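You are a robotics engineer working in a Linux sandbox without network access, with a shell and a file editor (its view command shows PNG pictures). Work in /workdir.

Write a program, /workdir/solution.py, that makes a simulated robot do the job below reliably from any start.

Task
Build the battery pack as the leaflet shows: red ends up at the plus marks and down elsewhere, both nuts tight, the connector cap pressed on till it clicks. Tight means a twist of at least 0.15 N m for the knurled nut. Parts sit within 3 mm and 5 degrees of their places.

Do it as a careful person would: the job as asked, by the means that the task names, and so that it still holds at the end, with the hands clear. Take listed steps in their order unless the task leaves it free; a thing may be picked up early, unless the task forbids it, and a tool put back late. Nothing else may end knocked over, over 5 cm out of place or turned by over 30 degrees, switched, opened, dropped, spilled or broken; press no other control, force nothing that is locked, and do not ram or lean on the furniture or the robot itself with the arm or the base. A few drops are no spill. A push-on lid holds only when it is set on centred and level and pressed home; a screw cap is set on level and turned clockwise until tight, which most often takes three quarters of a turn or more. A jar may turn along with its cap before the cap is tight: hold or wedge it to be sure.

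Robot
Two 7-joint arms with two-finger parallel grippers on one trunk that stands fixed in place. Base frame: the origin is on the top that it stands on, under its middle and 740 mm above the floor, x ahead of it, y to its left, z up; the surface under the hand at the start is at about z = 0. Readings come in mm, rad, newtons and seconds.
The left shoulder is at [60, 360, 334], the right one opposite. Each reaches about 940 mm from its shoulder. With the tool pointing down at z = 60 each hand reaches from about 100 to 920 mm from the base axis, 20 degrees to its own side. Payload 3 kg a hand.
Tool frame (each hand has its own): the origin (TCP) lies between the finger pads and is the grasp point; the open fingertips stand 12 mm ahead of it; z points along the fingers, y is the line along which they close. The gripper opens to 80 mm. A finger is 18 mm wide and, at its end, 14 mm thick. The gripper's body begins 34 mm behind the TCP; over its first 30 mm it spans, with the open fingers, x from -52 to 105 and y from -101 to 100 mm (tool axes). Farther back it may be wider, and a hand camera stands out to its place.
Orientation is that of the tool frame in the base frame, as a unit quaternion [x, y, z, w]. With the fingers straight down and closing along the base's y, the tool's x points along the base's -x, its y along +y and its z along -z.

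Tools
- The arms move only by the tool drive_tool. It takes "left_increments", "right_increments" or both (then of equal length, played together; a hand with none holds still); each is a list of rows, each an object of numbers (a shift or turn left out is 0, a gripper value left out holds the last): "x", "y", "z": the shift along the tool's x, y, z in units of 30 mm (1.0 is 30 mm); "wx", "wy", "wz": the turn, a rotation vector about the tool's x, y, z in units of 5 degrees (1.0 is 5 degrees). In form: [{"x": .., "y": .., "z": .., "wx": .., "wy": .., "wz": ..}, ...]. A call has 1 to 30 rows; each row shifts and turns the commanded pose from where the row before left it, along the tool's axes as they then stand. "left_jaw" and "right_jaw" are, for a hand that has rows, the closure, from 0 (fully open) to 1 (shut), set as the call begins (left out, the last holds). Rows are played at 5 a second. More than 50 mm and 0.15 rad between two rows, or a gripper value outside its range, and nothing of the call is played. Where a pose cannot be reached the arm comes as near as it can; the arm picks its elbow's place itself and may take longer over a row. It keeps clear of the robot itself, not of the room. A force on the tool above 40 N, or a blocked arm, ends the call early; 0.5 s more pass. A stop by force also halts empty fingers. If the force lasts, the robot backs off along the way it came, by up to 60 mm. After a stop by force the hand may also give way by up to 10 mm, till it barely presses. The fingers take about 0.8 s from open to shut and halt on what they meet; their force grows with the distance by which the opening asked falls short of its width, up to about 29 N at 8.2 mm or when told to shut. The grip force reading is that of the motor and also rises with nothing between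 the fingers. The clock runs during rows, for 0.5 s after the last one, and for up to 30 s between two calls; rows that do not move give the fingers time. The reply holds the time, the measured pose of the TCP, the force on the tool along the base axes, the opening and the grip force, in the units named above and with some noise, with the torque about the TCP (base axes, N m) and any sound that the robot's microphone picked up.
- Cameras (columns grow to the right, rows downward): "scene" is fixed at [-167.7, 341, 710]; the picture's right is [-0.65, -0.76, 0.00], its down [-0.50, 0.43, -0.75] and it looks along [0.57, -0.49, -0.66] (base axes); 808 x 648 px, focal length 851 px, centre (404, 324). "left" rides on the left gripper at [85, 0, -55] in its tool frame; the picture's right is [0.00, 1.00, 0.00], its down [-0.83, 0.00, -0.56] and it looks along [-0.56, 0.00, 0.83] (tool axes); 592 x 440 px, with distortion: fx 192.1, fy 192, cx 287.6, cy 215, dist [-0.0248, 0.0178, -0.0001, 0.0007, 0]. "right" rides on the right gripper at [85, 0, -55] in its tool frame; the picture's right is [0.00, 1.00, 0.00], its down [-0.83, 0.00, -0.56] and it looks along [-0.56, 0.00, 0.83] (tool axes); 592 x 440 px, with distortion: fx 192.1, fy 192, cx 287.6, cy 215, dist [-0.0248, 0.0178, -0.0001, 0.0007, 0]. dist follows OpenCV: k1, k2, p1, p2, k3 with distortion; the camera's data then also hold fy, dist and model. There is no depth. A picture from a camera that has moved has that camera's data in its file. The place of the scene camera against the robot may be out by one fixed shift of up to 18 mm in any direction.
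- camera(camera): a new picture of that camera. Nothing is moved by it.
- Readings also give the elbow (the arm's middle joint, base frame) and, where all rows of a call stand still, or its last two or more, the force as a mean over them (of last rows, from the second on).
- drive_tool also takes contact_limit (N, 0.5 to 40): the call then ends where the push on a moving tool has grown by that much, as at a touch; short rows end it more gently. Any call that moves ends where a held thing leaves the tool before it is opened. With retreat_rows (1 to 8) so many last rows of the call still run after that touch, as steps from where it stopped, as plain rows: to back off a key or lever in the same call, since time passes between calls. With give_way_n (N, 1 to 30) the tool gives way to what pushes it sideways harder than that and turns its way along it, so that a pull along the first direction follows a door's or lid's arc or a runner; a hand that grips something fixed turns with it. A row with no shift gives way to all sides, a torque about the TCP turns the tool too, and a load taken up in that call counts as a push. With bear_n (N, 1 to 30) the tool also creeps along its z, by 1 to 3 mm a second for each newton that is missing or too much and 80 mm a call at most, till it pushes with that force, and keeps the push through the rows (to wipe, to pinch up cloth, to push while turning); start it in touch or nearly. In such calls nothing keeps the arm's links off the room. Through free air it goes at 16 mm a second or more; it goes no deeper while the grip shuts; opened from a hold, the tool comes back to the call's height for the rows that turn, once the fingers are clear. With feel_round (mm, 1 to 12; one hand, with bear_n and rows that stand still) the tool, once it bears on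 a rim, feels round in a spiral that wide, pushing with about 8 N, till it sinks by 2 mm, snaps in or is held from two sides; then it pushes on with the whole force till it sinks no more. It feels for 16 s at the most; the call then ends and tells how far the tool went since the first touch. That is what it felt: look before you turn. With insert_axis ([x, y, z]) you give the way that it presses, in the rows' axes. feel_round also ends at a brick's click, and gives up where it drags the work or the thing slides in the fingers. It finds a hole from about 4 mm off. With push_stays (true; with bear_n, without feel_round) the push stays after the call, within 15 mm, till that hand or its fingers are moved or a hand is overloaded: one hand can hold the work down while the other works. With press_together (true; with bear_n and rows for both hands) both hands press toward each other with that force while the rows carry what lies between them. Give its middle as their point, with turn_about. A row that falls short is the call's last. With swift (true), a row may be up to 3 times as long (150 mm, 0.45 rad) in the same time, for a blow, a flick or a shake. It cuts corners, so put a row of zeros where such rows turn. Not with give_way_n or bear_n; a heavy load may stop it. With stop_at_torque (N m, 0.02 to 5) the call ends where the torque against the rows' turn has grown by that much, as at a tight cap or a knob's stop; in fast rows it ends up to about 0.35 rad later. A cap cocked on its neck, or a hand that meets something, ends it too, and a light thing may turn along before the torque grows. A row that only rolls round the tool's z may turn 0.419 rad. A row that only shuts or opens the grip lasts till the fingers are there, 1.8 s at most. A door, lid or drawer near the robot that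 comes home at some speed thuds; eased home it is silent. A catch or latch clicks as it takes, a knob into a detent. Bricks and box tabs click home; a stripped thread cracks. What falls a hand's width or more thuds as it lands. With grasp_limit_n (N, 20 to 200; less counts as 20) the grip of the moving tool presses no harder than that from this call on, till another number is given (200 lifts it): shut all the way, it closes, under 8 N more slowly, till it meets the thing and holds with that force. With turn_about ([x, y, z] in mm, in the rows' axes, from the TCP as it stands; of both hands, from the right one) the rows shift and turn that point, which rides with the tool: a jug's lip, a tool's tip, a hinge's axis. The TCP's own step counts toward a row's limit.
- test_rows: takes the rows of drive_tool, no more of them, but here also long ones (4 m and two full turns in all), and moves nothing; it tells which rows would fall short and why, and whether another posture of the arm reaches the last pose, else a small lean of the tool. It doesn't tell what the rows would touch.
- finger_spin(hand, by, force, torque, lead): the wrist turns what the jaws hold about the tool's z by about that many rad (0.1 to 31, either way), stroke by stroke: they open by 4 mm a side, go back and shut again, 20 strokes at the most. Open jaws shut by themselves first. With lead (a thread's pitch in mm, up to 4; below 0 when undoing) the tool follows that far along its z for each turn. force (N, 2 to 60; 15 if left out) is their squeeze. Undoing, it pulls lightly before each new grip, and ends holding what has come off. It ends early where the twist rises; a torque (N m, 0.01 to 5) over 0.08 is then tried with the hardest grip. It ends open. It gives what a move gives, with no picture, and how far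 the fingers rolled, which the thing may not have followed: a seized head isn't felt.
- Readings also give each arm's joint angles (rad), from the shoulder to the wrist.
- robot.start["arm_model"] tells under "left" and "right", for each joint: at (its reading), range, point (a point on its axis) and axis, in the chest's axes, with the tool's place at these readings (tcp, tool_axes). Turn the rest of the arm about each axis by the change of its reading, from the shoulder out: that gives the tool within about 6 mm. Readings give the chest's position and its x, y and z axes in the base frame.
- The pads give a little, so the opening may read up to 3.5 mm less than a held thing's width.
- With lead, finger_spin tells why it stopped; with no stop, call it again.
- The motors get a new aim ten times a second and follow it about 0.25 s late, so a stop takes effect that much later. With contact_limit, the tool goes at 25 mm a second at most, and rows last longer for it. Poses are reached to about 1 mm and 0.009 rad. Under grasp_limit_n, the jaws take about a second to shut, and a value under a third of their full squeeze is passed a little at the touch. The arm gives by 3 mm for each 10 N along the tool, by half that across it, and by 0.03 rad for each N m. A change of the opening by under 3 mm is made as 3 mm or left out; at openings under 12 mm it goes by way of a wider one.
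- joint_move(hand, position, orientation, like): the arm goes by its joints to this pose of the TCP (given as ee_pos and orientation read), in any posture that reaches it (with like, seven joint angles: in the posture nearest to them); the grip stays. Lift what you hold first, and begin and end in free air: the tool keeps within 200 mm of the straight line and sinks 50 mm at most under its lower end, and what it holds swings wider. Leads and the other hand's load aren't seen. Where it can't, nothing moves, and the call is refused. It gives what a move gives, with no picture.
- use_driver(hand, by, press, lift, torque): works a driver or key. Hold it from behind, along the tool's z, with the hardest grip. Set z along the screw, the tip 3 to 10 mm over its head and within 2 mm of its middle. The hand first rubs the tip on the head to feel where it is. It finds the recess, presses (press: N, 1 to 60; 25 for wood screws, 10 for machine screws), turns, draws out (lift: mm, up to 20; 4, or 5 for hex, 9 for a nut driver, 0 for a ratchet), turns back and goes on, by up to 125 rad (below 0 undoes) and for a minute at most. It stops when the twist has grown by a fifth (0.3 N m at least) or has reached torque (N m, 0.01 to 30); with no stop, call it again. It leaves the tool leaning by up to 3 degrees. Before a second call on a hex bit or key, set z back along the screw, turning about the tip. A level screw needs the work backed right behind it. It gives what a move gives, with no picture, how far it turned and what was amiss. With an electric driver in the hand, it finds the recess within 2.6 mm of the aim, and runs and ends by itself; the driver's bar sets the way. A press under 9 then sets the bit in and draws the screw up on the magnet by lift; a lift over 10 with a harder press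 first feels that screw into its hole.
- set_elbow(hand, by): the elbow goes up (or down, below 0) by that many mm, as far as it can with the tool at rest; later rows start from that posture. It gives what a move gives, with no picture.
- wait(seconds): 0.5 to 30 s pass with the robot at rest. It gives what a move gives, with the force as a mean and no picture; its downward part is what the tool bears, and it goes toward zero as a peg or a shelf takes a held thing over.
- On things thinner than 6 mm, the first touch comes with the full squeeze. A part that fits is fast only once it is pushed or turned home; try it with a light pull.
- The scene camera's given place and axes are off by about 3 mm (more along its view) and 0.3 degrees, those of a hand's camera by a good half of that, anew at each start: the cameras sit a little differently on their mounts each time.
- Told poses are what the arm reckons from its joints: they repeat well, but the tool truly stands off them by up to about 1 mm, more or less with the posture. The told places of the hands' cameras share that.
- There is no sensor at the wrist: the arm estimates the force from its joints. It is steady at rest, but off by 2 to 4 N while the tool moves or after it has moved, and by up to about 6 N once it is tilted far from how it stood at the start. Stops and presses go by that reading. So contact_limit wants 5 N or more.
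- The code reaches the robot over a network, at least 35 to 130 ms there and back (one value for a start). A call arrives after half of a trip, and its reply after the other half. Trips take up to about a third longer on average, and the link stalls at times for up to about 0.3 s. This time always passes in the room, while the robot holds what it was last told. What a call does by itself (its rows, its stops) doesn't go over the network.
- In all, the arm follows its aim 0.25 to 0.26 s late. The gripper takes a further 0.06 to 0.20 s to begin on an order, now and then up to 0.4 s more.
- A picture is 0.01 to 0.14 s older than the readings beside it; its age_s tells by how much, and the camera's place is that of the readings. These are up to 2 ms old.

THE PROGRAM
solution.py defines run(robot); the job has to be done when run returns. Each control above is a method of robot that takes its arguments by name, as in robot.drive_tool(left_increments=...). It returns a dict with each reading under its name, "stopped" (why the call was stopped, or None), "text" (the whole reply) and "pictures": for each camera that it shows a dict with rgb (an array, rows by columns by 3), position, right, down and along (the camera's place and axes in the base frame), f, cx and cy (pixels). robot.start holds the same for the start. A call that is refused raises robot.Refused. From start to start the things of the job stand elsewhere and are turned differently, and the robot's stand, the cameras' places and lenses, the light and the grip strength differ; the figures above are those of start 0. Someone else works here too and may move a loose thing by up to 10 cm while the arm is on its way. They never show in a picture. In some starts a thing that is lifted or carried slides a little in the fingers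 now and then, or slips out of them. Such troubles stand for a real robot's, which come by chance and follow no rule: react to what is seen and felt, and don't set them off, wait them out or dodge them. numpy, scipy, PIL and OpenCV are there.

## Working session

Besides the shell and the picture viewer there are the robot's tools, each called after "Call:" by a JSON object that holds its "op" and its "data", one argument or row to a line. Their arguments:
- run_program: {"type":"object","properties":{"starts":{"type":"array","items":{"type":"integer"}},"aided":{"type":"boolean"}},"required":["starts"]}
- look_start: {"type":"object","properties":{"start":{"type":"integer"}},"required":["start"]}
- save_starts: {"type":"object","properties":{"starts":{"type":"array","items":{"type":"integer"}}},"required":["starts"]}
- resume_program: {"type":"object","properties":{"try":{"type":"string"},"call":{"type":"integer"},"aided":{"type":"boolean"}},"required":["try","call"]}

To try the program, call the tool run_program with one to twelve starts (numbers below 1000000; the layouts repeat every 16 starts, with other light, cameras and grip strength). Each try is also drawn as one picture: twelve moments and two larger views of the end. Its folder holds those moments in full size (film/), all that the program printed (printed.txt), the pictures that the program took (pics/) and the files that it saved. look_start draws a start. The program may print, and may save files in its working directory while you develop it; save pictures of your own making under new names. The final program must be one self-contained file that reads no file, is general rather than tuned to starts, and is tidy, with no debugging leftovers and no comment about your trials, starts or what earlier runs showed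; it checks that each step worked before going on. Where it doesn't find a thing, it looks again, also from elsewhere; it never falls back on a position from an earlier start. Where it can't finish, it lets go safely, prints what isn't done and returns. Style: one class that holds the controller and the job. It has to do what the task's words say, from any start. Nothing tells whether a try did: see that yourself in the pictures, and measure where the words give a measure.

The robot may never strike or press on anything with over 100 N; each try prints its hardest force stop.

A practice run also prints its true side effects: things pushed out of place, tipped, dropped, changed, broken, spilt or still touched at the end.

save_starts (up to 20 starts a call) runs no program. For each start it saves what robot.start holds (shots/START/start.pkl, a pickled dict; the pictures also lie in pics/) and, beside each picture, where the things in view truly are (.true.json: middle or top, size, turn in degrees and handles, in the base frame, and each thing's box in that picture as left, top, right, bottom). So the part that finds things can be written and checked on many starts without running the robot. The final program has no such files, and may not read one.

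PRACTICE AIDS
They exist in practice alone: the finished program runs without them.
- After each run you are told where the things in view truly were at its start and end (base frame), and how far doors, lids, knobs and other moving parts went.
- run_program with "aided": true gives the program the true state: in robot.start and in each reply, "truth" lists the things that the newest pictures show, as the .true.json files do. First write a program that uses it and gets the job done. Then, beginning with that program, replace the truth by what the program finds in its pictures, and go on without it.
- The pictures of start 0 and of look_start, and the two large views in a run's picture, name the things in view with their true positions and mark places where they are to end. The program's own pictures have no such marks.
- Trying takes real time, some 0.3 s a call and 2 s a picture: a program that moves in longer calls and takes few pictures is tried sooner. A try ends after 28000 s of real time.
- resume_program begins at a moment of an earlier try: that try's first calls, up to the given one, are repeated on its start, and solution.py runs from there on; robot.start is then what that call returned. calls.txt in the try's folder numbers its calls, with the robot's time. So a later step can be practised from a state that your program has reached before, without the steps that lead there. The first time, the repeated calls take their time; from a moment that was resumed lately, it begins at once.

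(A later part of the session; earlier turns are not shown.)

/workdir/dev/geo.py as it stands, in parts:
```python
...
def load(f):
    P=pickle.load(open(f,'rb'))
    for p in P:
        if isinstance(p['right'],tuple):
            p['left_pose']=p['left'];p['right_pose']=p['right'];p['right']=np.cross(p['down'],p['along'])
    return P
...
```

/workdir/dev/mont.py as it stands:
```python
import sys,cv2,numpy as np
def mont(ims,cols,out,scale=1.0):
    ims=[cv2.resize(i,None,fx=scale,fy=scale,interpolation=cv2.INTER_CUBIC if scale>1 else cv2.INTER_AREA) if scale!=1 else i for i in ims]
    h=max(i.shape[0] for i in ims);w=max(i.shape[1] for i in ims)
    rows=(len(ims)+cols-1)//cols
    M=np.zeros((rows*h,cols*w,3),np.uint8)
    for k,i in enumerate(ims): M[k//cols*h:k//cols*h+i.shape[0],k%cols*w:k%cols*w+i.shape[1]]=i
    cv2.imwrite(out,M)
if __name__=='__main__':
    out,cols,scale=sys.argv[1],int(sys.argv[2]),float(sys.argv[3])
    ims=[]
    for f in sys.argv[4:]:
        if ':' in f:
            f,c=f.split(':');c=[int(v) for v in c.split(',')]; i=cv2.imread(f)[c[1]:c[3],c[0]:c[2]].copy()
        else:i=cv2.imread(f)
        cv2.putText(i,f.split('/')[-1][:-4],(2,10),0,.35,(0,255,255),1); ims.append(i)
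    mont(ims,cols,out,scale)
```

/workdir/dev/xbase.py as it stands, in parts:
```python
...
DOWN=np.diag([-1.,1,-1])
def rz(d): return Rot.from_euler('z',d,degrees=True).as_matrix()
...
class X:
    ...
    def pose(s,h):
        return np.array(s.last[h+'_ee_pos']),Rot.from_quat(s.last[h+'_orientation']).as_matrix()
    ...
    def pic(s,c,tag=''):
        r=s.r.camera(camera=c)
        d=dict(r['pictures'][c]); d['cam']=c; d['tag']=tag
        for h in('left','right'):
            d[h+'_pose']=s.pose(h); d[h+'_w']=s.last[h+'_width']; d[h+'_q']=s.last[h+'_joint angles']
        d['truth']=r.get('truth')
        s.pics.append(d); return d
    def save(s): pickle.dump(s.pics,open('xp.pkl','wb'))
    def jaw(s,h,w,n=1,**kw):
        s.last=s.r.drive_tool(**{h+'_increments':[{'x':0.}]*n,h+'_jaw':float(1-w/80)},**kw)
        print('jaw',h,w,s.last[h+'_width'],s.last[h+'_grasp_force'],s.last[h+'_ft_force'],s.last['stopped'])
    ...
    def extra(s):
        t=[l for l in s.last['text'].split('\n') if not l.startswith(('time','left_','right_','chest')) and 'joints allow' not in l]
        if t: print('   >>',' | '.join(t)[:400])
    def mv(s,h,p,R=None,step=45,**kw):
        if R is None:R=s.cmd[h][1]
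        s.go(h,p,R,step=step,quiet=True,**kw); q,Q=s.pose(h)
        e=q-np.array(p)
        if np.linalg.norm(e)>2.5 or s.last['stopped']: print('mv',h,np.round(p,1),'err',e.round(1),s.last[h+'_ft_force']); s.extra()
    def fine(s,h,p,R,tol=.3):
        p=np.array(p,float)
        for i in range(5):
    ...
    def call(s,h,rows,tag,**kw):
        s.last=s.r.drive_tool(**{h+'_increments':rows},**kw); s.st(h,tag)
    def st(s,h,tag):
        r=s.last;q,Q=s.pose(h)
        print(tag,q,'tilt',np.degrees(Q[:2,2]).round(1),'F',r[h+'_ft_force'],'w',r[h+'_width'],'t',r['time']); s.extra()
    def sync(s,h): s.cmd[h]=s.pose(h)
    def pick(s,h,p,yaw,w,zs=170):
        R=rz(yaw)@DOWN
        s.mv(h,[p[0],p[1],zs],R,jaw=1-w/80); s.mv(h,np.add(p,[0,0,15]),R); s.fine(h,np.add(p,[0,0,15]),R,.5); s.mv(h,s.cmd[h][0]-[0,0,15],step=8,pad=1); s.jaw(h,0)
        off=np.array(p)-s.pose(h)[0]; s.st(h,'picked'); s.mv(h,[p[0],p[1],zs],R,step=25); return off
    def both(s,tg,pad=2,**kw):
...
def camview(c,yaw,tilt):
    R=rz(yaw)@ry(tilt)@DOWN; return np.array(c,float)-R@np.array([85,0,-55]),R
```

Call:
{"op": "run_program", "data": {
  "starts": [11],
  "aided": true
}}

```text
start 11: the program ran to its end; ended at 547 s after 247 calls; force stops 2, the hardest at 57 N; side effects: none; picture: runs/010_start11/film.png
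truly, at the start (base frame, mm): lithium cell middle [312.0, 228.0, 47.0], turned -90.0 degrees; lithium cell middle [188.0, 241.0, 47.0], turned -12.0 degrees; lithium cell middle [414.0, 49.0, 47.0], turned -4.0 degrees; lithium cell middle [374.0, 182.0, 47.0], turned 120.0 degrees; lithium cell middle [312.0, 136.0, 47.0], turned -170.0 degrees; lithium cell middle [374.0, 136.0, 47.0], turned -100.0 degrees; lithium cell middle [388.0, -11.0, 47.0], turned 140.0 degrees; lithium cell middle [415.0, -94.0, 47.0], turned -53.0 degrees; rod sleeve middle [196.0, 200.0, 29.0], turned -47.0 degrees; contact bridge middle [175.0, -180.0, 22.0], turned -149.0 degrees; rod sleeve middle [143.0, 5.0, 15.0], turned 64.0 degrees; contact bridge middle [224.0, -263.0, 22.0], turned 88.0 degrees; cell collar middle [380.0, -218.0, 24.0], turned -90.0 degrees; pack cover middle [294.0, -222.0, 25.0], turned -90.0 degrees; knurled nut middle [168.0, 72.0, 21.0], turned -123.0 degrees; knurled nut middle [212.0, -4.0, 21.0], turned 26.0 degrees
truly, at the end (base frame, mm): lithium cell middle [311.0, 201.0, 47.0], turned -90.0 degrees; lithium cell middle [187.0, 214.0, 47.0], turned -12.0 degrees; lithium cell middle [280.0, -82.0, 61.0], turned -88.0 degrees; lithium cell middle [373.0, 155.0, 47.0], turned 120.0 degrees; lithium cell middle [303.0, -59.0, 58.0], turned -155.0 degrees; lithium cell middle [280.0, -59.0, 60.0], turned -87.0 degrees; lithium cell middle [302.0, -36.0, 58.0], turned 44.0 degrees; lithium cell middle [279.0, -36.0, 60.0], turned -110.0 degrees; rod sleeve middle [195.0, 173.0, 29.0], turned -47.0 degrees; contact bridge middle [174.0, -206.0, 22.0], turned -149.0 degrees; rod sleeve middle [299.0, -83.0, 41.0], turned 68.0 degrees; contact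 bridge middle [223.0, -290.0, 22.0], turned 88.0 degrees; cell collar middle [293.0, -47.0, 74.0], turned -92.0 degrees; pack cover middle [293.0, -248.0, 25.0], turned -90.0 degrees; knurled nut middle [167.0, 45.0, 21.0], turned -123.0 degrees; knurled nut middle [211.0, -31.0, 21.0], turned 26.0 degrees
```

```bash
cd /workdir/runs/010_start11; cut -c1-230 log.txt | head -60; head -30 calls.txt | cut -c1-200
```

```text
cap? [521.15429978 230.50074034  20.        ] [544 341  17  15 109]
short right [575. 231. 101.] [ -89.6 -145.4   37.1]
   >> right hand out of reach, approached as far as the arm can: row 9 (row 9: joint 1 at its end (1 is at the shoulder); short by 43.0 mm and 0.017 rad) | head pan, tilt: [0.061, 1.159]
[]
[[188.0, 241.0, 47.0], [414.0, 49.0, 47.0], [388.0, -11.0, 47.0], [415.0, -94.0, 47.0]] [[312.0, 228.0, 47.0], [374.0, 182.0, 47.0], [312.0, 136.0, 47.0], [374.0, 136.0, 47.0]]
fine 3 [-0.2  0.   0. ] [-0.23 -0.11 -0.11]
jaw left 0 17.2 39.1 [-0.4, -0.2, -1.0] None
picked [415.  -93.9  81.5] tilt [ 0.  -0.3] F [-0.4, -0.2, -1.0] w 17.2 t 19.8
   >> head pan, tilt: [0.061, 1.159]
fine 4 [ 0.   0.  -0.5] [-0.    0.32  0.  ]
down [278.8  14.8  96.2] tilt [-0.2 -0.1] F [-0.5, -0.5, -0.8] w 17.2 t 31.8
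   >> head pan, tilt: [0.061, 1.159]
jaw left 24 24.1 0.0 [-0.5, -0.5, -0.2] None
fine 4 [ 0.5 -0.1 -0.4] [0.46 0.23 0.11]
jaw left 0 17.2 39.6 [0.9, -0.6, 0.0] None
picked [387.6 -11.3  81.4] tilt [-0.3  0.1] F [0.9, -0.6, 0.0] w 17.2 t 45.9
   >> head pan, tilt: [0.061, 1.159]
fine 4 [-0.1 -0.3  0. ] [-0.16  0.16 -0.32]
down [301.1  14.5  98.2] tilt [ 0.2 -0.2] F [-0.6, 0.0, -0.7] w 17.2 t 58.1
   >> head pan, tilt: [0.061, 1.159]
jaw left 24 24.1 0.1 [-1.0, -0.4, -0.2] None
fine 4 [0.1 0.3 0.2] [-0.16  0.32 -0.32]
jaw left 0 17.2 39.1 [-1.1, -1.3, -1.2] None
picked [373.7 136.1  82.2] tilt [-0.2 -0.4] F [-1.1, -1.3, -1.2] w 17.2 t 70.5
   >> head pan, tilt: [0.061, 1.159]
fine 4 [-0.5 -0.5 -0.6] [-0.08 -0.41 -0.16]
down [278.3  -9.   95.9] tilt [0.1 0.1] F [0.2, -0.2, -1.6] w 17.2 t 81.1
   >> head pan, tilt: [0.061, 1.159]
jaw left 24 24.1 0.0 [0.2, -0.2, -1.1] None
fine 4 [0.5 0.3 0.5] [ 0.4   0.08 -0.08]
jaw left 0 17.2 38.8 [-0.6, -0.5, -0.7] None
picked [312.3 136.5  81.7] tilt [0.1 0.1] F [-0.6, -0.5, -0.7] w 17.2 t 93.5
   >> head pan, tilt: [0.061, 1.159]
fine 0 [-0.2  0.2  0.5] [-0.08  0.08 -0.08]
down [301.8  -9.   96.6] tilt [0.1 0.1] F [-0.6, -0.4, -1.5] w 17.2 t 99.2
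   >> head pan, tilt: [0.061, 1.159]
jaw left 24 24.1 0.1 [-0.6, -0.7, -0.9] None
fine 4 [-0.3  0.4  0.7] [ 0.   -0.11  0.11]
jaw left 0 17.2 38.7 [0.4, -0.9, -0.7] None
picked [413.8  48.9  81.6] tilt [-0.1 -0. ] F [0.4, -0.9, -0.7] w 17.2 t 113.7
   >> head pan, tilt: [0.061, 1.159]
fine 0 [-0.2 -0.2  0.5] [-0.16 -0.   -0.08]
down [278.5 -31.3  96. ] tilt [-0.2  0.2] F [0.1, 0.0, -2.0] w 17.2 t 120.9
   >> head pan, tilt: [0.061, 1.159]
jaw left 24 24.1 0.1 [0.1, 0.0, -1.5] None
mv left [188. 241. 190.] err [ 24.3 -76.6   1.1] [0.3, -0.7, -0.2]
   >> left hand out of reach, approached as far as the arm can: row 9 (row 9: joint 2, 4 at its end (1 is at the shoulder); short by 9.0 mm and 0.035 rad) | head pan, tilt: [0.061, 1.159]
mv left [188.  241.   96.5] err [ 26.  -77.2  83.9] [0.6, -1.3, 0.0]
   >> left hand out of reach, approached as far as the arm can: row 1 (row 1: joint 2, 4 at its end (1 is at the shoulder); short by 21.0 mm and 0.0 rad) | head pan, tilt: [0.061, 1.159]
fine 4 [-84.7  31.3 -15.4] [-0.11 -0.57  4.01]
mv left [  27.4  507.4 -187.2] err [ 248.6 -286.2  282.1] [1.2, -0.6, 0.0]
   >> head pan, tilt: [0.061, 1.159]
jaw left 0 0.0 29.6 [1.3, -0.6, 0.0] None
picked [276.  221.2  94.9] tilt [-0.6  0.1] F [1.3, -0.6, 0.0] w 0.0 t 134.0
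   >> head pan, tilt: [0.061, 1.159]
mv left [188. 241. 190.] err [ 82.6 -26.7 -84.8] [1.0, -0.9, -0.7]
   >> left hand out of reach, approached as far as the arm can: row 1 (row 1: joint 4 at its end (1 is at the shoulder); short by 11.0 mm and 0.035 rad) | head pan, tilt: [0.061, 1.159]
mv left [301.5 -31.5 190. ] err [ -6.1 165.2 -85. ] [0.5, -0.4, -0.5]
   >> left hand out of reach, approached as far as the arm can: row 4 (row 4: the arm would meet the robot's body; short by 14.0 mm and 0.07 rad) | head pan, tilt: [0.061, 1.159]
mv left [301.5 -31.5 112. ] err [ -6.9 165.4 -74.5] [0.7, -0.6, 1.3]
1 2.8 s drive_tool
2 2.8 s camera
3 2.9 s camera
4 8.1 s drive_tool
5 8.2 s camera
6 11.3 s drive_tool
7 13.1 s drive_tool
8 14.4 s drive_tool
9 15.4 s drive_tool
10 16.3 s drive_tool
11 17.3 s drive_tool
12 18.4 s drive_tool
13 19.8 s drive_tool
14 21.3 s drive_tool
15 24.3 s drive_tool
16 25.6 s drive_tool
17 26.6 s drive_tool
18 27.6 s drive_tool
19 28.5 s drive_tool
20 29.5 s drive_tool
21 30.4 s drive_tool
22 31.8 s drive_tool
23 32.7 s drive_tool
24 33.7 s drive_tool
25 34.6 s drive_tool
26 37.6 s drive_tool
27 38.8 s drive_tool
28 39.7 s drive_tool
29 40.7 s drive_tool
30 41.6 s drive_tool
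```

View /workdir/runs/010_start11/film.png

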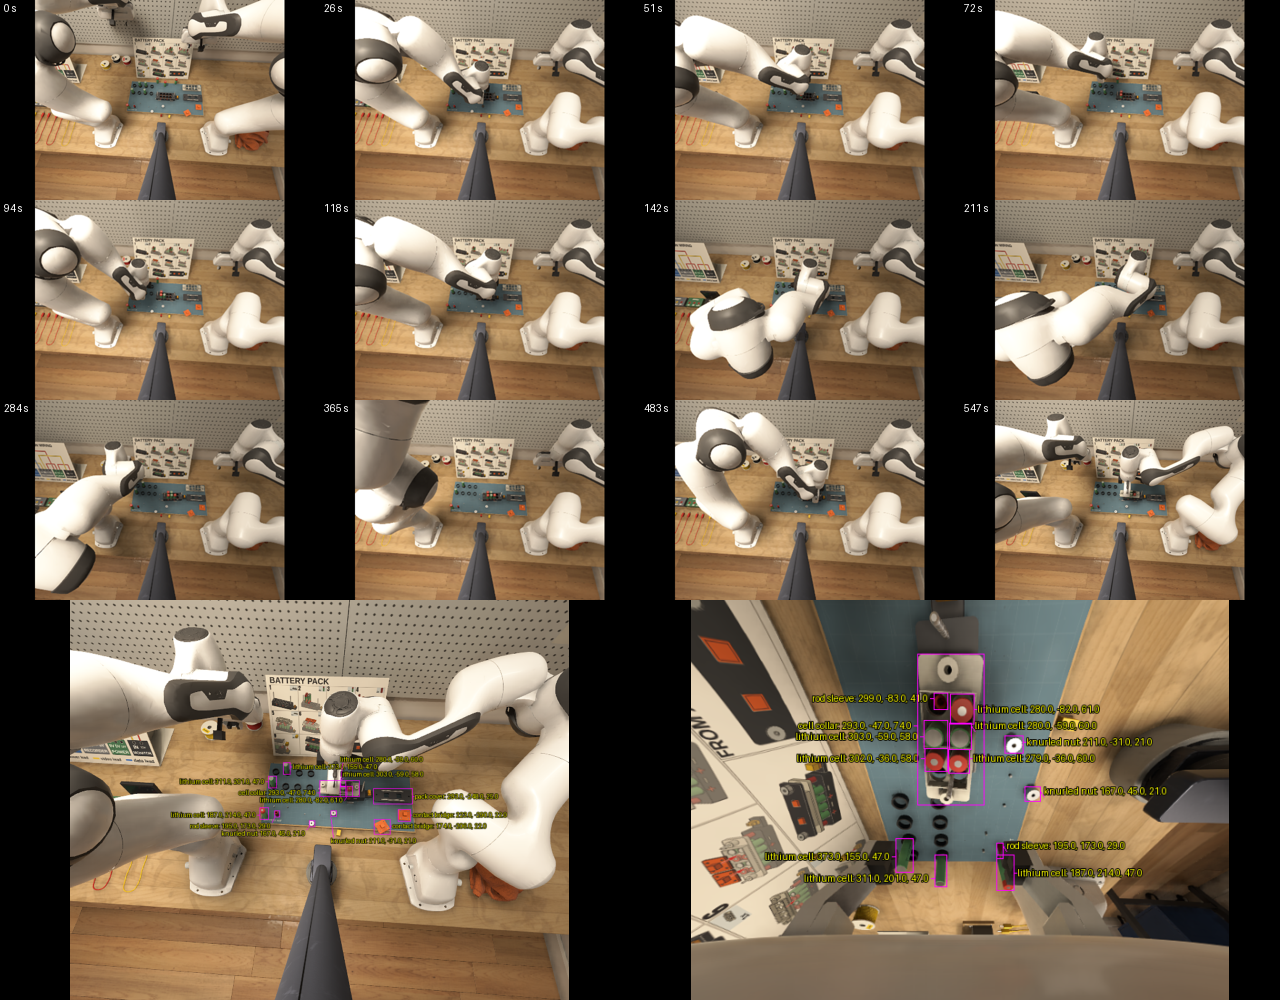

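```bash
cd /workdir/runs/010_start11; grep -v "head pan, tilt: \[0.061, 1.159\]$" log.txt | cut -c1-150 | tail -25; grep -n -i "stop" log.txt | cut -c1-260 | head; cat printed.txt | cut -c1-300 | head
```

```text
jaw left 20 20.5 0.0 [0.8, 1.3, -0.6] None
fine 4 [-0.2  0.1  0.1] [ 0.    0.16 -0.4 ]
jaw right 0 51.5 38.8 [-0.4, 0.3, 1.8] None
picked [ 379.3 -218.1   27.5] tilt [ 0.2 -0. ] F [-0.4, 0.3, 1.8] w 51.5 t 502.3
   >> head pan, tilt: [0.061, 1.159] | stops so far: 2, the hardest at 57 N
fine 0 [-0.2  0.2  0.9] [-0.08  0.08  0.08]
mv right [290. -20.  80.] err [ 0.2  0.6 25.3] [-0.9, 0.8, 1.3]
   >> head pan, tilt: [0.061, 1.159] | stops so far: 2, the hardest at 57 N | stopped in row 6 (right hand): the force on the tool changed by as much 
down [290.2 -19.4 105.3] tilt [0.  0.2] F [-0.9, 0.8, 1.3] w 51.5 t 508.8
   >> head pan, tilt: [0.061, 1.159] | stops so far: 2, the hardest at 57 N | stopped in row 6 (right hand): the force on the tool changed by as much 
feel [294.1 -20.4 103. ] tilt [-0.8 -1.4] F [-1.5, 4.6, 4.2] w 51.5 t 526.0
   >> the right tool went since the first touch: [4.1, -1.3, -2.2] | head pan, tilt: [0.061, 1.159] | stops so far: 2, the hardest at 57 N
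mv right [294.1 -20.4  80. ] err [ 0.4  0.1 23.1] [-2.2, 4.1, 3.4]
   >> head pan, tilt: [0.061, 1.159] | stops so far: 2, the hardest at 57 N | stopped in row 2 (right hand): the force on the tool changed by as much 
down [294.5 -20.3 103.1] tilt [-0.8 -1.3] F [-2.2, 4.1, 3.4] w 51.5 t 526.9
   >> head pan, tilt: [0.061, 1.159] | stops so far: 2, the hardest at 57 N | stopped in row 2 (right hand): the force on the tool changed by as much 
feel [295.5 -18.4  88.6] tilt [-0.9 -2.5] F [-1.8, 0.0, 2.5] w 51.5 t 532.6
   >> the right tool went since the first touch: [1.0, 1.9, -14.5] | head pan, tilt: [0.061, 1.159] | stops so far: 2, the hardest at 57 N | stopped i
mv right [295.5 -18.4  80. ] err [0.3 0.1 8.3] [-1.8, -0.1, 2.2]
   >> head pan, tilt: [0.061, 1.159] | stops so far: 2, the hardest at 57 N | stopped in row 3 (right hand): the force on the tool changed by as much 
down [295.8 -18.3  88.3] tilt [-0.7 -1.6] F [-1.8, -0.1, 2.2] w 51.5 t 533.7
   >> head pan, tilt: [0.061, 1.159] | stops so far: 2, the hardest at 57 N | stopped in row 3 (right hand): the force on the tool changed by as much 
feel [292.9 -20.   81.9] tilt [-0.4 -1.2] F [-1.2, -0.2, 2.9] w 51.5 t 543.8
   >> the right tool went since the first touch: [-2.9, -1.7, -6.4] | head pan, tilt: [0.061, 1.159] | stops so far: 2, the hardest at 57 N | stopped 
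jaw right 62 61.7 0.0 [-0.9, 0.0, 1.5] None
61:   >> head pan, tilt: [0.061, 1.159] | stops so far: 1, the hardest at 40 N | stopped in row 4 (left hand): the force on the tool passed its limit at 40 N (the readings are from after the stop); the commanded pose is now the measured one
64:   >> head pan, tilt: [0.061, 1.159] | stops so far: 2, the hardest at 57 N | stopped in row 4 (left hand): the force on the tool changed by as much as was asked; the commanded pose now lies on the row's line, as far along as the tool got
66:   >> head pan, tilt: [0.061, 1.159] | stops so far: 2, the hardest at 57 N | stopped in row 4 (left hand): the force on the tool changed by as much as was asked; the commanded pose now lies on the row's line, as far along as the tool got
68:   >> the left tool went since the first touch: [4.7, -7.2, -1.6] | head pan, tilt: [0.061, 1.159] | stops so far: 2, the hardest at 57 N
70:   >> head pan, tilt: [0.061, 1.159] | stops so far: 2, the hardest at 57 N | stopped in row 2 (left hand): the force on the tool changed by as much as was asked; the commanded pose now lies on the row's line, as far along as the tool got
72:   >> head pan, tilt: [0.061, 1.159] | stops so far: 2, the hardest at 57 N | stopped in row 2 (left hand): the force on the tool changed by as much as was asked; the commanded pose now lies on the row's line, as far along as the tool got
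74:   >> the left tool went since the first touch: [0.2, 6.2, -0.6] | head pan, tilt: [0.061, 1.159] | stops so far: 2, the hardest at 57 N
76:   >> head pan, tilt: [0.061, 1.159] | stops so far: 2, the hardest at 57 N | stopped in row 2 (left hand): the force on the tool changed by as much as was asked; the commanded pose now lies on the row's line, as far along as the tool got
78:   >> head pan, tilt: [0.061, 1.159] | stops so far: 2, the hardest at 57 N | stopped in row 2 (left hand): the force on the tool changed by as much as was asked; the commanded pose now lies on the row's line, as far along as the tool got
80:   >> the left tool went since the first touch: [1.4, -4.9, 1.2] | head pan, tilt: [0.061, 1.159] | stops so far: 2, the hardest at 57 N
```

```bash
cd /workdir
python - <<'E'
import pickle,numpy as np
s=pickle.load(open('shots/0/start.pkl','rb'))
print([k for k in s])
m=s['arm_model']
for k in m:
    print(k, m[k] if k!='right' else '')
for i in range(16):
    s=pickle.load(open(f'shots/{i}/start.pkl','rb'))
    print(i,s['chest position'],s['left_ee_pos'],s['right_ee_pos'],s['left_orientation'],s['arm_model']['left']['joints'][0]['point'] if 'joints' in s['arm_model']['left'] else '')
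E
python dev/mont.py v/a.png 4 .5 $(for i in 0 1 2 3 4 5 6 7 8 9 10 11 12 13 14 15; do echo shots/$i/pics/000_scene.png; done)
```

```text
['stopped', 'text', 'time', 'left_ee_pos', 'left_orientation', 'left_ft_force', 'left_ft_torque', 'left_width', 'left_grasp_force', 'left_joint angles', 'left_elbow', 'right_ee_pos', 'right_orientation', 'right_ft_force', 'right_ft_torque', 'right_width', 'right_grasp_force', 'right_joint angles', 'right_elbow', 'chest position', 'chest axes', 'pictures', 'arm_model']
left {'at': [0.2995, -0.14399, 0.09948, 2.29424, 0.0178, 0.9903, 0.38799], 'range': [[-2.86234, 2.86234], [-1.72788, 1.72788], [-2.86234, 2.86234], [0.10472, 3.03687], [-2.86234, 2.86234], [-0.57596, 3.12414], [-3.64774, 2.07694]], 'point': [[60.0, 360.0, 0.0], [60.0, 360.0, 0.0], [16.7, 373.4, 312.8], [91.9, 341.6, 324.5], [430.4, 201.5, 183.0], [430.4, 201.5, 183.0], [511.9, 168.1, 76.1]], 'axis': [[0.0, 0.0, -1.0], [0.295, 0.9555, 0.0], [0.137, -0.0423, -0.9897], [0.3874, 0.9218, 0.0142], [-0.774, 0.3168, 0.5482], [0.3784, 0.9256, -0.0007], [0.0, 0.0007, 1.0]], 'slides': [False, False, False, False, False, False, False], 'tcp': [511.9, 168.0, -23.9], 'tool_axes': [[-1.0, 0.0002, 0.0], [0.0002, 1.0, -0.0007], [0.0, -0.0007, -1.0]]}
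right 
0 [0.0, 0.2, 333.9] [512.0, 168.1, 310.1] [573.3, -252.6, 292.4] [0.0, 1.0, 0.0, 0.0] 
1 [0.1, -0.0, 334.0] [626.1, 181.7, 306.5] [498.2, -263.3, 313.2] [0.0, 1.0, 0.0, 0.0] 
2 [0.2, 0.0, 334.0] [481.9, 289.9, 311.7] [474.4, -103.8, 345.7] [-0.001, 1.0, 0.0, 0.0] 
3 [0.0, 0.2, 334.0] [572.2, 191.1, 270.2] [549.8, -318.9, 346.0] [0.0, 1.0, 0.0, 0.0] 
4 [0.0, 0.1, 334.0] [560.1, 90.4, 297.6] [479.6, -442.7, 290.7] [0.0, 1.0, 0.0, 0.001] 
5 [-0.2, 0.1, 334.0] [581.5, 156.6, 273.7] [438.7, -310.7, 349.1] [0.0, 1.0, 0.0, 0.0] 
6 [-0.1, -0.0, 334.1] [564.6, 150.5, 265.1] [555.3, -343.5, 309.3] [0.0, 1.0, 0.0, 0.0] 
7 [0.1, -0.2, 334.0] [632.7, 150.2, 318.6] [584.4, -352.2, 364.3] [0.0, 1.0, 0.0, 0.0] 
8 [0.2, 0.1, 334.0] [587.2, 206.2, 284.6] [496.2, -303.9, 298.9] [0.0, 1.0, 0.001, 0.0] 
9 [-0.1, -0.0, 334.0] [518.0, 200.5, 361.4] [580.1, -391.1, 281.0] [-0.001, 1.0, 0.0, 0.0] 
10 [0.1, -0.0, 334.0] [520.5, 197.0, 305.4] [455.1, -286.9, 308.3] [-0.001, 1.0, 0.0, -0.001] 
11 [-0.1, -0.0, 333.9] [619.2, 295.2, 353.3] [514.7, -188.0, 299.4] [0.0, 1.0, 0.0, 0.0] 
12 [-0.1, 0.1, 334.0] [555.6, 264.6, 349.4] [524.2, -203.2, 304.1] [0.0, 1.0, 0.0, 0.0] 
13 [-0.1, 0.0, 333.9] [478.8, 79.3, 363.2] [458.6, -327.1, 282.7] [0.0, 1.0, 0.0, 0.0] 
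14 [-0.0, 0.1, 334.0] [629.9, 161.0, 332.4] [560.6, -292.7, 287.0] [0.0, 1.0, 0.0, 0.0] 
15 [0.0, 0.0, 334.0] [569.0, 238.7, 312.6] [554.9, -351.6, 274.3] [-0.002, 1.0, -0.001, -0.001] 
```

View /workdir/v/a.png

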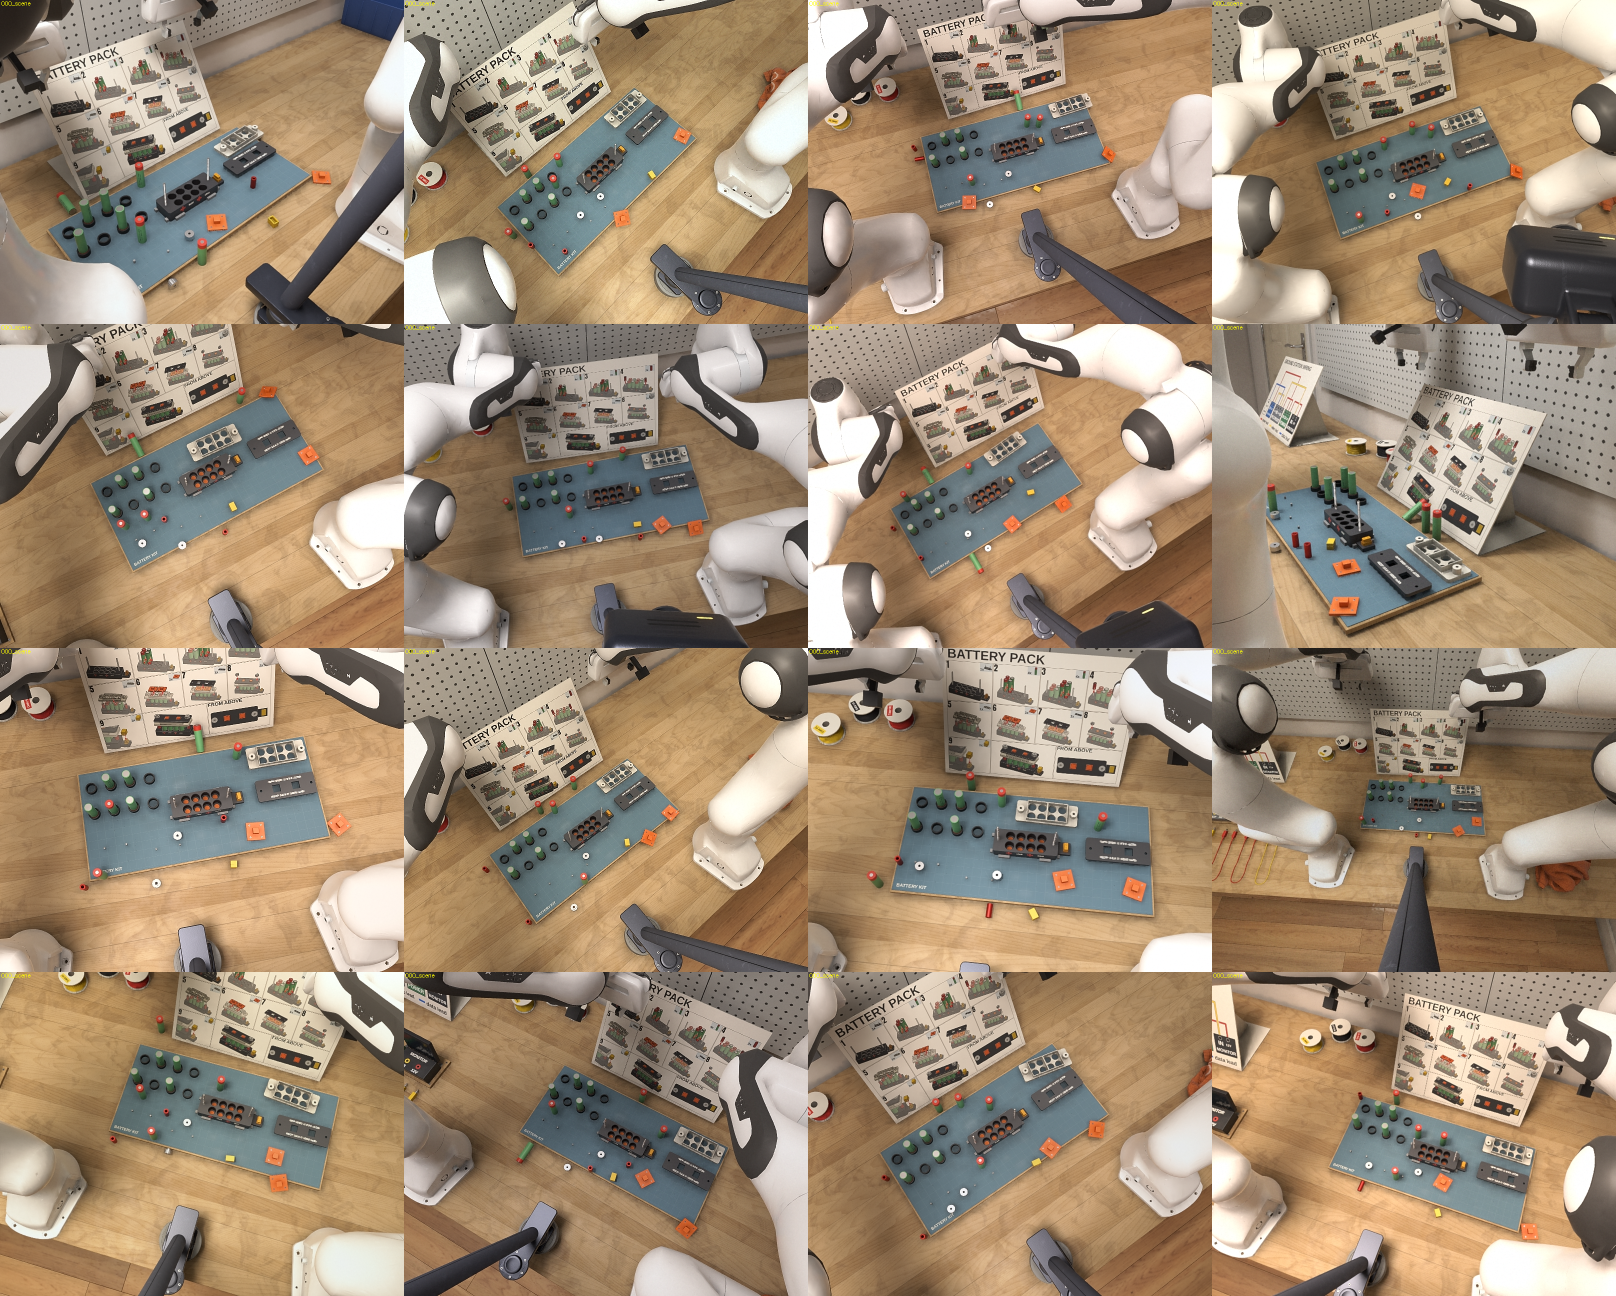

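```bash
cd /workdir; python - <<'E'
s=open('dev/xbase.py').read()
s=s.replace("""s.last[h+'_ft_force']); s.extra()
    def fine""","""s.last[h+'_ft_force']); s.extra()
        if np.linalg.norm(e)>6 and not kw.get('contact_limit'): s.save(); raise SystemExit('short')
    def fine""")
s=s.replace("not l.startswith(('time','left_','right_','chest'))","not l.startswith(('time','left_','right_','chest','head pan'))")
s+='''
def ins(x,h,t,R,z0,z1,w,zs=190,lim=5,bear=6,pic=True):
    x.mv(h,[*t,zs],R); x.mv(h,[*t,z0+5],R,step=25); x.fine(h,[*t,z0+5],R)
    if pic: x.pic(h,'over')
    for k in range(3):
        x.mv(h,[*x.cmd[h][0][:2],z1],R,step=4,contact_limit=lim); x.st(h,'down')
        if not x.last['stopped'] or x.pose(h)[0][2]<z1+4: break
        x.call(h,[{'x':0}],'feel',bear_n=bear,feel_round=4); x.sync(h)
    x.sync(h)
    if w:
        x.jaw(h,w); x.mv(h,x.cmd[h][0]+[0,0,30],R,step=15)
        if pic: x.pic(h,'after')
        x.mv(h,[*t,zs],R)
'''
open('dev/xbase.py','w').write(s)
E
cat dev/xbase.py > solution.py; cat >> solution.py <<'E'
def run(robot):
    sys.stdout=open('log.txt','w',buffering=1)
    x=X(robot); L,Rr='left','right'; bx,by=290,-20
    PL,PR=([400,360,260],DOWN),([400,-380,260],DOWN)
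    x.both({L:([400,360,330],DOWN),Rr:camview((200,-110,170),0,10)}); p=x.pic(Rr,'cap'); print([t for t in p['truth'] if 'cap' in t['name']])
    R=rz(90)@DOWN
    x.pick(Rr,[188,241,81.5],60,36,190); ins(x,Rr,(bx-11.5,by+34.5),R,107,97,24,pic=False)
    for c,yaw,i,j in(((414,49),0,0,1),((374,182),90,1,0),((312,228),90,1,1),((388,-11),0,2,0),((415,-94),0,2,1),((312,136),90,3,0),((374,136),90,3,1)):
        x.pick(Rr,[*c,81.5],yaw,36,190); ins(x,Rr,(bx+(j-.5)*23,by-(i-1.5)*23),R,107,97,24,pic=False)
    x.pick(Rr,[196,200,45],60,30,190); ins(x,Rr,(bx,by+60),R,135,90,20)
    x.pick(Rr,[143,5,31],90,30,190); ins(x,Rr,(bx,by-60),R,135,90,20)
    x.pick(Rr,[380,-218,27.5],90,66,190); ins(x,Rr,(bx,by),R,118,80,62)
    x.both({Rr:PR}); x.pic('scene')
    x.save()
E
```

```text
(no output)
```

Call:
{"op": "run_program", "data": {
  "starts": [11],
  "aided": true
}}

```text
start 11: the program crashed; ended at 5 s after 3 calls; force stops 0; side effects: none; picture: runs/011_start11/film.png
truly, at the start (base frame, mm): lithium cell middle [312.0, 228.0, 47.0], turned -90.0 degrees; lithium cell middle [188.0, 241.0, 47.0], turned -12.0 degrees; lithium cell middle [414.0, 49.0, 47.0], turned -4.0 degrees; lithium cell middle [374.0, 182.0, 47.0], turned 120.0 degrees; lithium cell middle [312.0, 136.0, 47.0], turned -170.0 degrees; lithium cell middle [374.0, 136.0, 47.0], turned -100.0 degrees; lithium cell middle [388.0, -11.0, 47.0], turned 140.0 degrees; lithium cell middle [415.0, -94.0, 47.0], turned -53.0 degrees; rod sleeve middle [196.0, 200.0, 29.0], turned -47.0 degrees; contact bridge middle [175.0, -180.0, 22.0], turned -149.0 degrees; rod sleeve middle [143.0, 5.0, 15.0], turned 64.0 degrees; contact bridge middle [224.0, -263.0, 22.0], turned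 88.0 degrees; cell collar middle [380.0, -218.0, 24.0], turned -90.0 degrees; pack cover middle [294.0, -222.0, 25.0], turned -90.0 degrees; knurled nut middle [168.0, 72.0, 21.0], turned -123.0 degrees; knurled nut middle [212.0, -4.0, 21.0], turned 26.0 degrees
truly, at the end (base frame, mm): lithium cell middle [312.0, 228.0, 47.0], turned -90.0 degrees; lithium cell middle [188.0, 241.0, 47.0], turned -12.0 degrees; lithium cell middle [414.0, 49.0, 47.0], turned -4.0 degrees; lithium cell middle [374.0, 182.0, 47.0], turned 120.0 degrees; lithium cell middle [312.0, 136.0, 47.0], turned -170.0 degrees; lithium cell middle [374.0, 136.0, 47.0], turned -100.0 degrees; lithium cell middle [388.0, -11.0, 47.0], turned 140.0 degrees; lithium cell middle [415.0, -94.0, 47.0], turned -53.0 degrees; rod sleeve middle [196.0, 200.0, 29.0], turned -47.0 degrees; contact bridge middle [175.0, -180.0, 22.0], turned -149.0 degrees; rod sleeve middle [143.0, 5.0, 15.0], turned 64.0 degrees; contact bridge middle [224.0, -263.0, 22.0], turned 88.0 degrees; cell collar middle [380.0, -218.0, 24.0], turned -90.0 degrees; pack cover middle [294.0, -222.0, 25.0], turned -90.0 degrees; knurled nut middle [168.0, 72.0, 21.0], turned -123.0 degrees; knurled nut middle [212.0, -4.0, 21.0], turned 26.0 degrees
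short
```

```bash
cd /workdir/runs/011_start11; head -2 log.txt | cut -c1-300;  grep -v "^fine\|^jaw" log.txt | cut -c1-150 | tail -32; tail -1 calls.txt
```

```text
[]
mv right [188 241 190] err [  3.5 -14.5  -3.1] [-0.3, 0.2, 0.2]
[]
mv right [188 241 190] err [  3.5 -14.5  -3.1] [-0.3, 0.2, 0.2]
   >> right hand out of reach, approached as far as the arm can: row 9 (row 9: the arm would meet the other arm; short by 16.0 mm and 0.052 rad)
3 5.0 s drive_tool
```

```bash
cd /workdir; sed -i 's/\[188,241,81.5\],60/[188,241,81.5],137/; s/\[196,200,45\],60/[196,200,45],135/; s/camview((200,-110,170),0,10)/camview((130,-110,150),0,25)/' solution.py
```

```text
(no output)
```

Call:
{"op": "run_program", "data": {
  "starts": [11],
  "aided": true
}}

```text
start 11: the program ran to its end; ended at 278 s after 201 calls; force stops 0; side effects: none; picture: runs/012_start11/film.png
truly, at the start (base frame, mm): lithium cell middle [312.0, 228.0, 47.0], turned -90.0 degrees; lithium cell middle [188.0, 241.0, 47.0], turned -12.0 degrees; lithium cell middle [414.0, 49.0, 47.0], turned -4.0 degrees; lithium cell middle [374.0, 182.0, 47.0], turned 120.0 degrees; lithium cell middle [312.0, 136.0, 47.0], turned -170.0 degrees; lithium cell middle [374.0, 136.0, 47.0], turned -100.0 degrees; lithium cell middle [388.0, -11.0, 47.0], turned 140.0 degrees; lithium cell middle [415.0, -94.0, 47.0], turned -53.0 degrees; rod sleeve middle [196.0, 200.0, 29.0], turned -47.0 degrees; contact bridge middle [175.0, -180.0, 22.0], turned -149.0 degrees; rod sleeve middle [143.0, 5.0, 15.0], turned 64.0 degrees; contact bridge middle [224.0, -263.0, 22.0], turned 88.0 degrees; cell collar middle [380.0, -218.0, 24.0], turned -90.0 degrees; pack cover middle [294.0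, -222.0, 25.0], turned -90.0 degrees; knurled nut middle [168.0, 72.0, 21.0], turned -123.0 degrees; knurled nut middle [212.0, -4.0, 21.0], turned 26.0 degrees
truly, at the end (base frame, mm): lithium cell middle [302.0, -9.0, 52.0], turned -90.0 degrees; lithium cell middle [279.0, 14.0, 52.0], turned -61.0 degrees; lithium cell middle [302.0, 14.0, 52.0], turned 90.0 degrees; lithium cell middle [279.0, -9.0, 52.0], turned 119.0 degrees; lithium cell middle [279.0, -55.0, 52.0], turned -170.0 degrees; lithium cell middle [302.0, -55.0, 52.0], turned -100.0 degrees; lithium cell middle [279.0, -31.0, 52.0], turned -130.0 degrees; lithium cell middle [302.0, -32.0, 52.0], turned 37.0 degrees; contact bridge middle [175.0, -180.0, 22.0], turned -149.0 degrees; rod sleeve middle [291.0, -80.0, 56.0], turned 59.0 degrees; contact bridge middle [224.0, -263.0, 22.0], turned 88.0 degrees; cell collar middle [291.0, -20.0, 80.0], turned -90.0 degrees; pack cover middle [294.0, -222.0, 25.0], turned -90.0 degrees; knurled nut middle [168.0, 72.0, 21.0], turned -123.0 degrees; knurled nut middle [212.0, -4.0, 21.0], turned 26.0 degrees; connector cap middle [143.0, -53.0, 8.0], turned -98.0 degrees
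```

```bash
cd /workdir/runs/012_start11; head -2 log.txt | cut -c1-300;  grep -v "^fine\|^jaw" log.txt | cut -c1-150 | tail -22; tail -1 calls.txt
```

```text
[]
fine 4 [0.2 0.2 0.2] [-0.08 -0.21 -0.29]
down [301.5 -54.7  97.6] tilt [0. 0.] F [-0.8, 0.5, -0.3] w 17.2 t 188.3
picked [196.3 199.9  44.5] tilt [ 0.1 -0. ] F [-1.1, 0.6, 2.0] w 12.2 t 198.0
down [289.8  39.5  90.5] tilt [-0.   0.2] F [-0.8, 0.6, 1.1] w 12.2 t 210.5
picked [142.8   4.8  30.6] tilt [ 0.2 -0.1] F [-0.1, 0.2, 0.2] w 11.9 t 218.7
mv right [289.7 -80.6  90. ] err [ 0.3  1.  43.9] [-1.3, 0.0, 0.2]
   >> stopped in row 4 (right hand): the force on the tool changed by as much as was asked; the commanded pose now lies on the row's line, as far alon
down [290.  -79.6 133.9] tilt [ 0.1 -0.1] F [-1.3, 0.0, 0.2] w 11.9 t 226.4
   >> stopped in row 4 (right hand): the force on the tool changed by as much as was asked; the commanded pose now lies on the row's line, as far alon
feel [290.1 -80.9  71.4] tilt [-0.2  0.3] F [-1.7, 0.6, 2.1] w 11.6 t 238.1
   >> the right tool went since the first touch: [0.3, -0.3, 0.1] | stopped in row 1 (right hand): it sank and bears again, or is held from two sides;
down [290.2 -81.1  89.5] tilt [-0.2 -0.1] F [-3.3, 1.5, 0.3] w 11.6 t 239.6
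picked [ 379.9 -218.3   27.5] tilt [-0.2  0. ] F [-1.5, 0.1, 0.9] w 51.5 t 250.7
mv right [289.4 -19.2  80. ] err [ 0.1 -0.8 37.1] [-0.7, -0.1, 0.1]
   >> stopped in row 3 (right hand): the force on the tool changed by as much as was asked; the commanded pose now lies on the row's line, as far alon
down [289.5 -20.  117.1] tilt [ 0.2 -0.1] F [-0.7, -0.1, 0.1] w 51.5 t 261.5
   >> stopped in row 3 (right hand): the force on the tool changed by as much as was asked; the commanded pose now lies on the row's line, as far alon
feel [291.  -21.   83.5] tilt [0.2 0. ] F [-2.8, 0.6, 0.8] w 51.5 t 270.6
   >> the right tool went since the first touch: [1.4, -1.3, 0.1] | stopped in row 1 (right hand): it sank and bears again, or is held from two sides;
mv right [291. -21.  80.] err [-0.1  0.1  3.5] [-1.5, 0.0, 1.0]
   >> stopped in row 1 (right hand): the force on the tool changed by as much as was asked; the commanded pose now lies on the row's line, as far alon
down [290.9 -20.9  83.5] tilt [0.2 0. ] F [-1.5, 0.0, 1.0] w 51.5 t 271.6
   >> stopped in row 1 (right hand): the force on the tool changed by as much as was asked; the commanded pose now lies on the row's line, as far alon
201 278.3 s camera
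```

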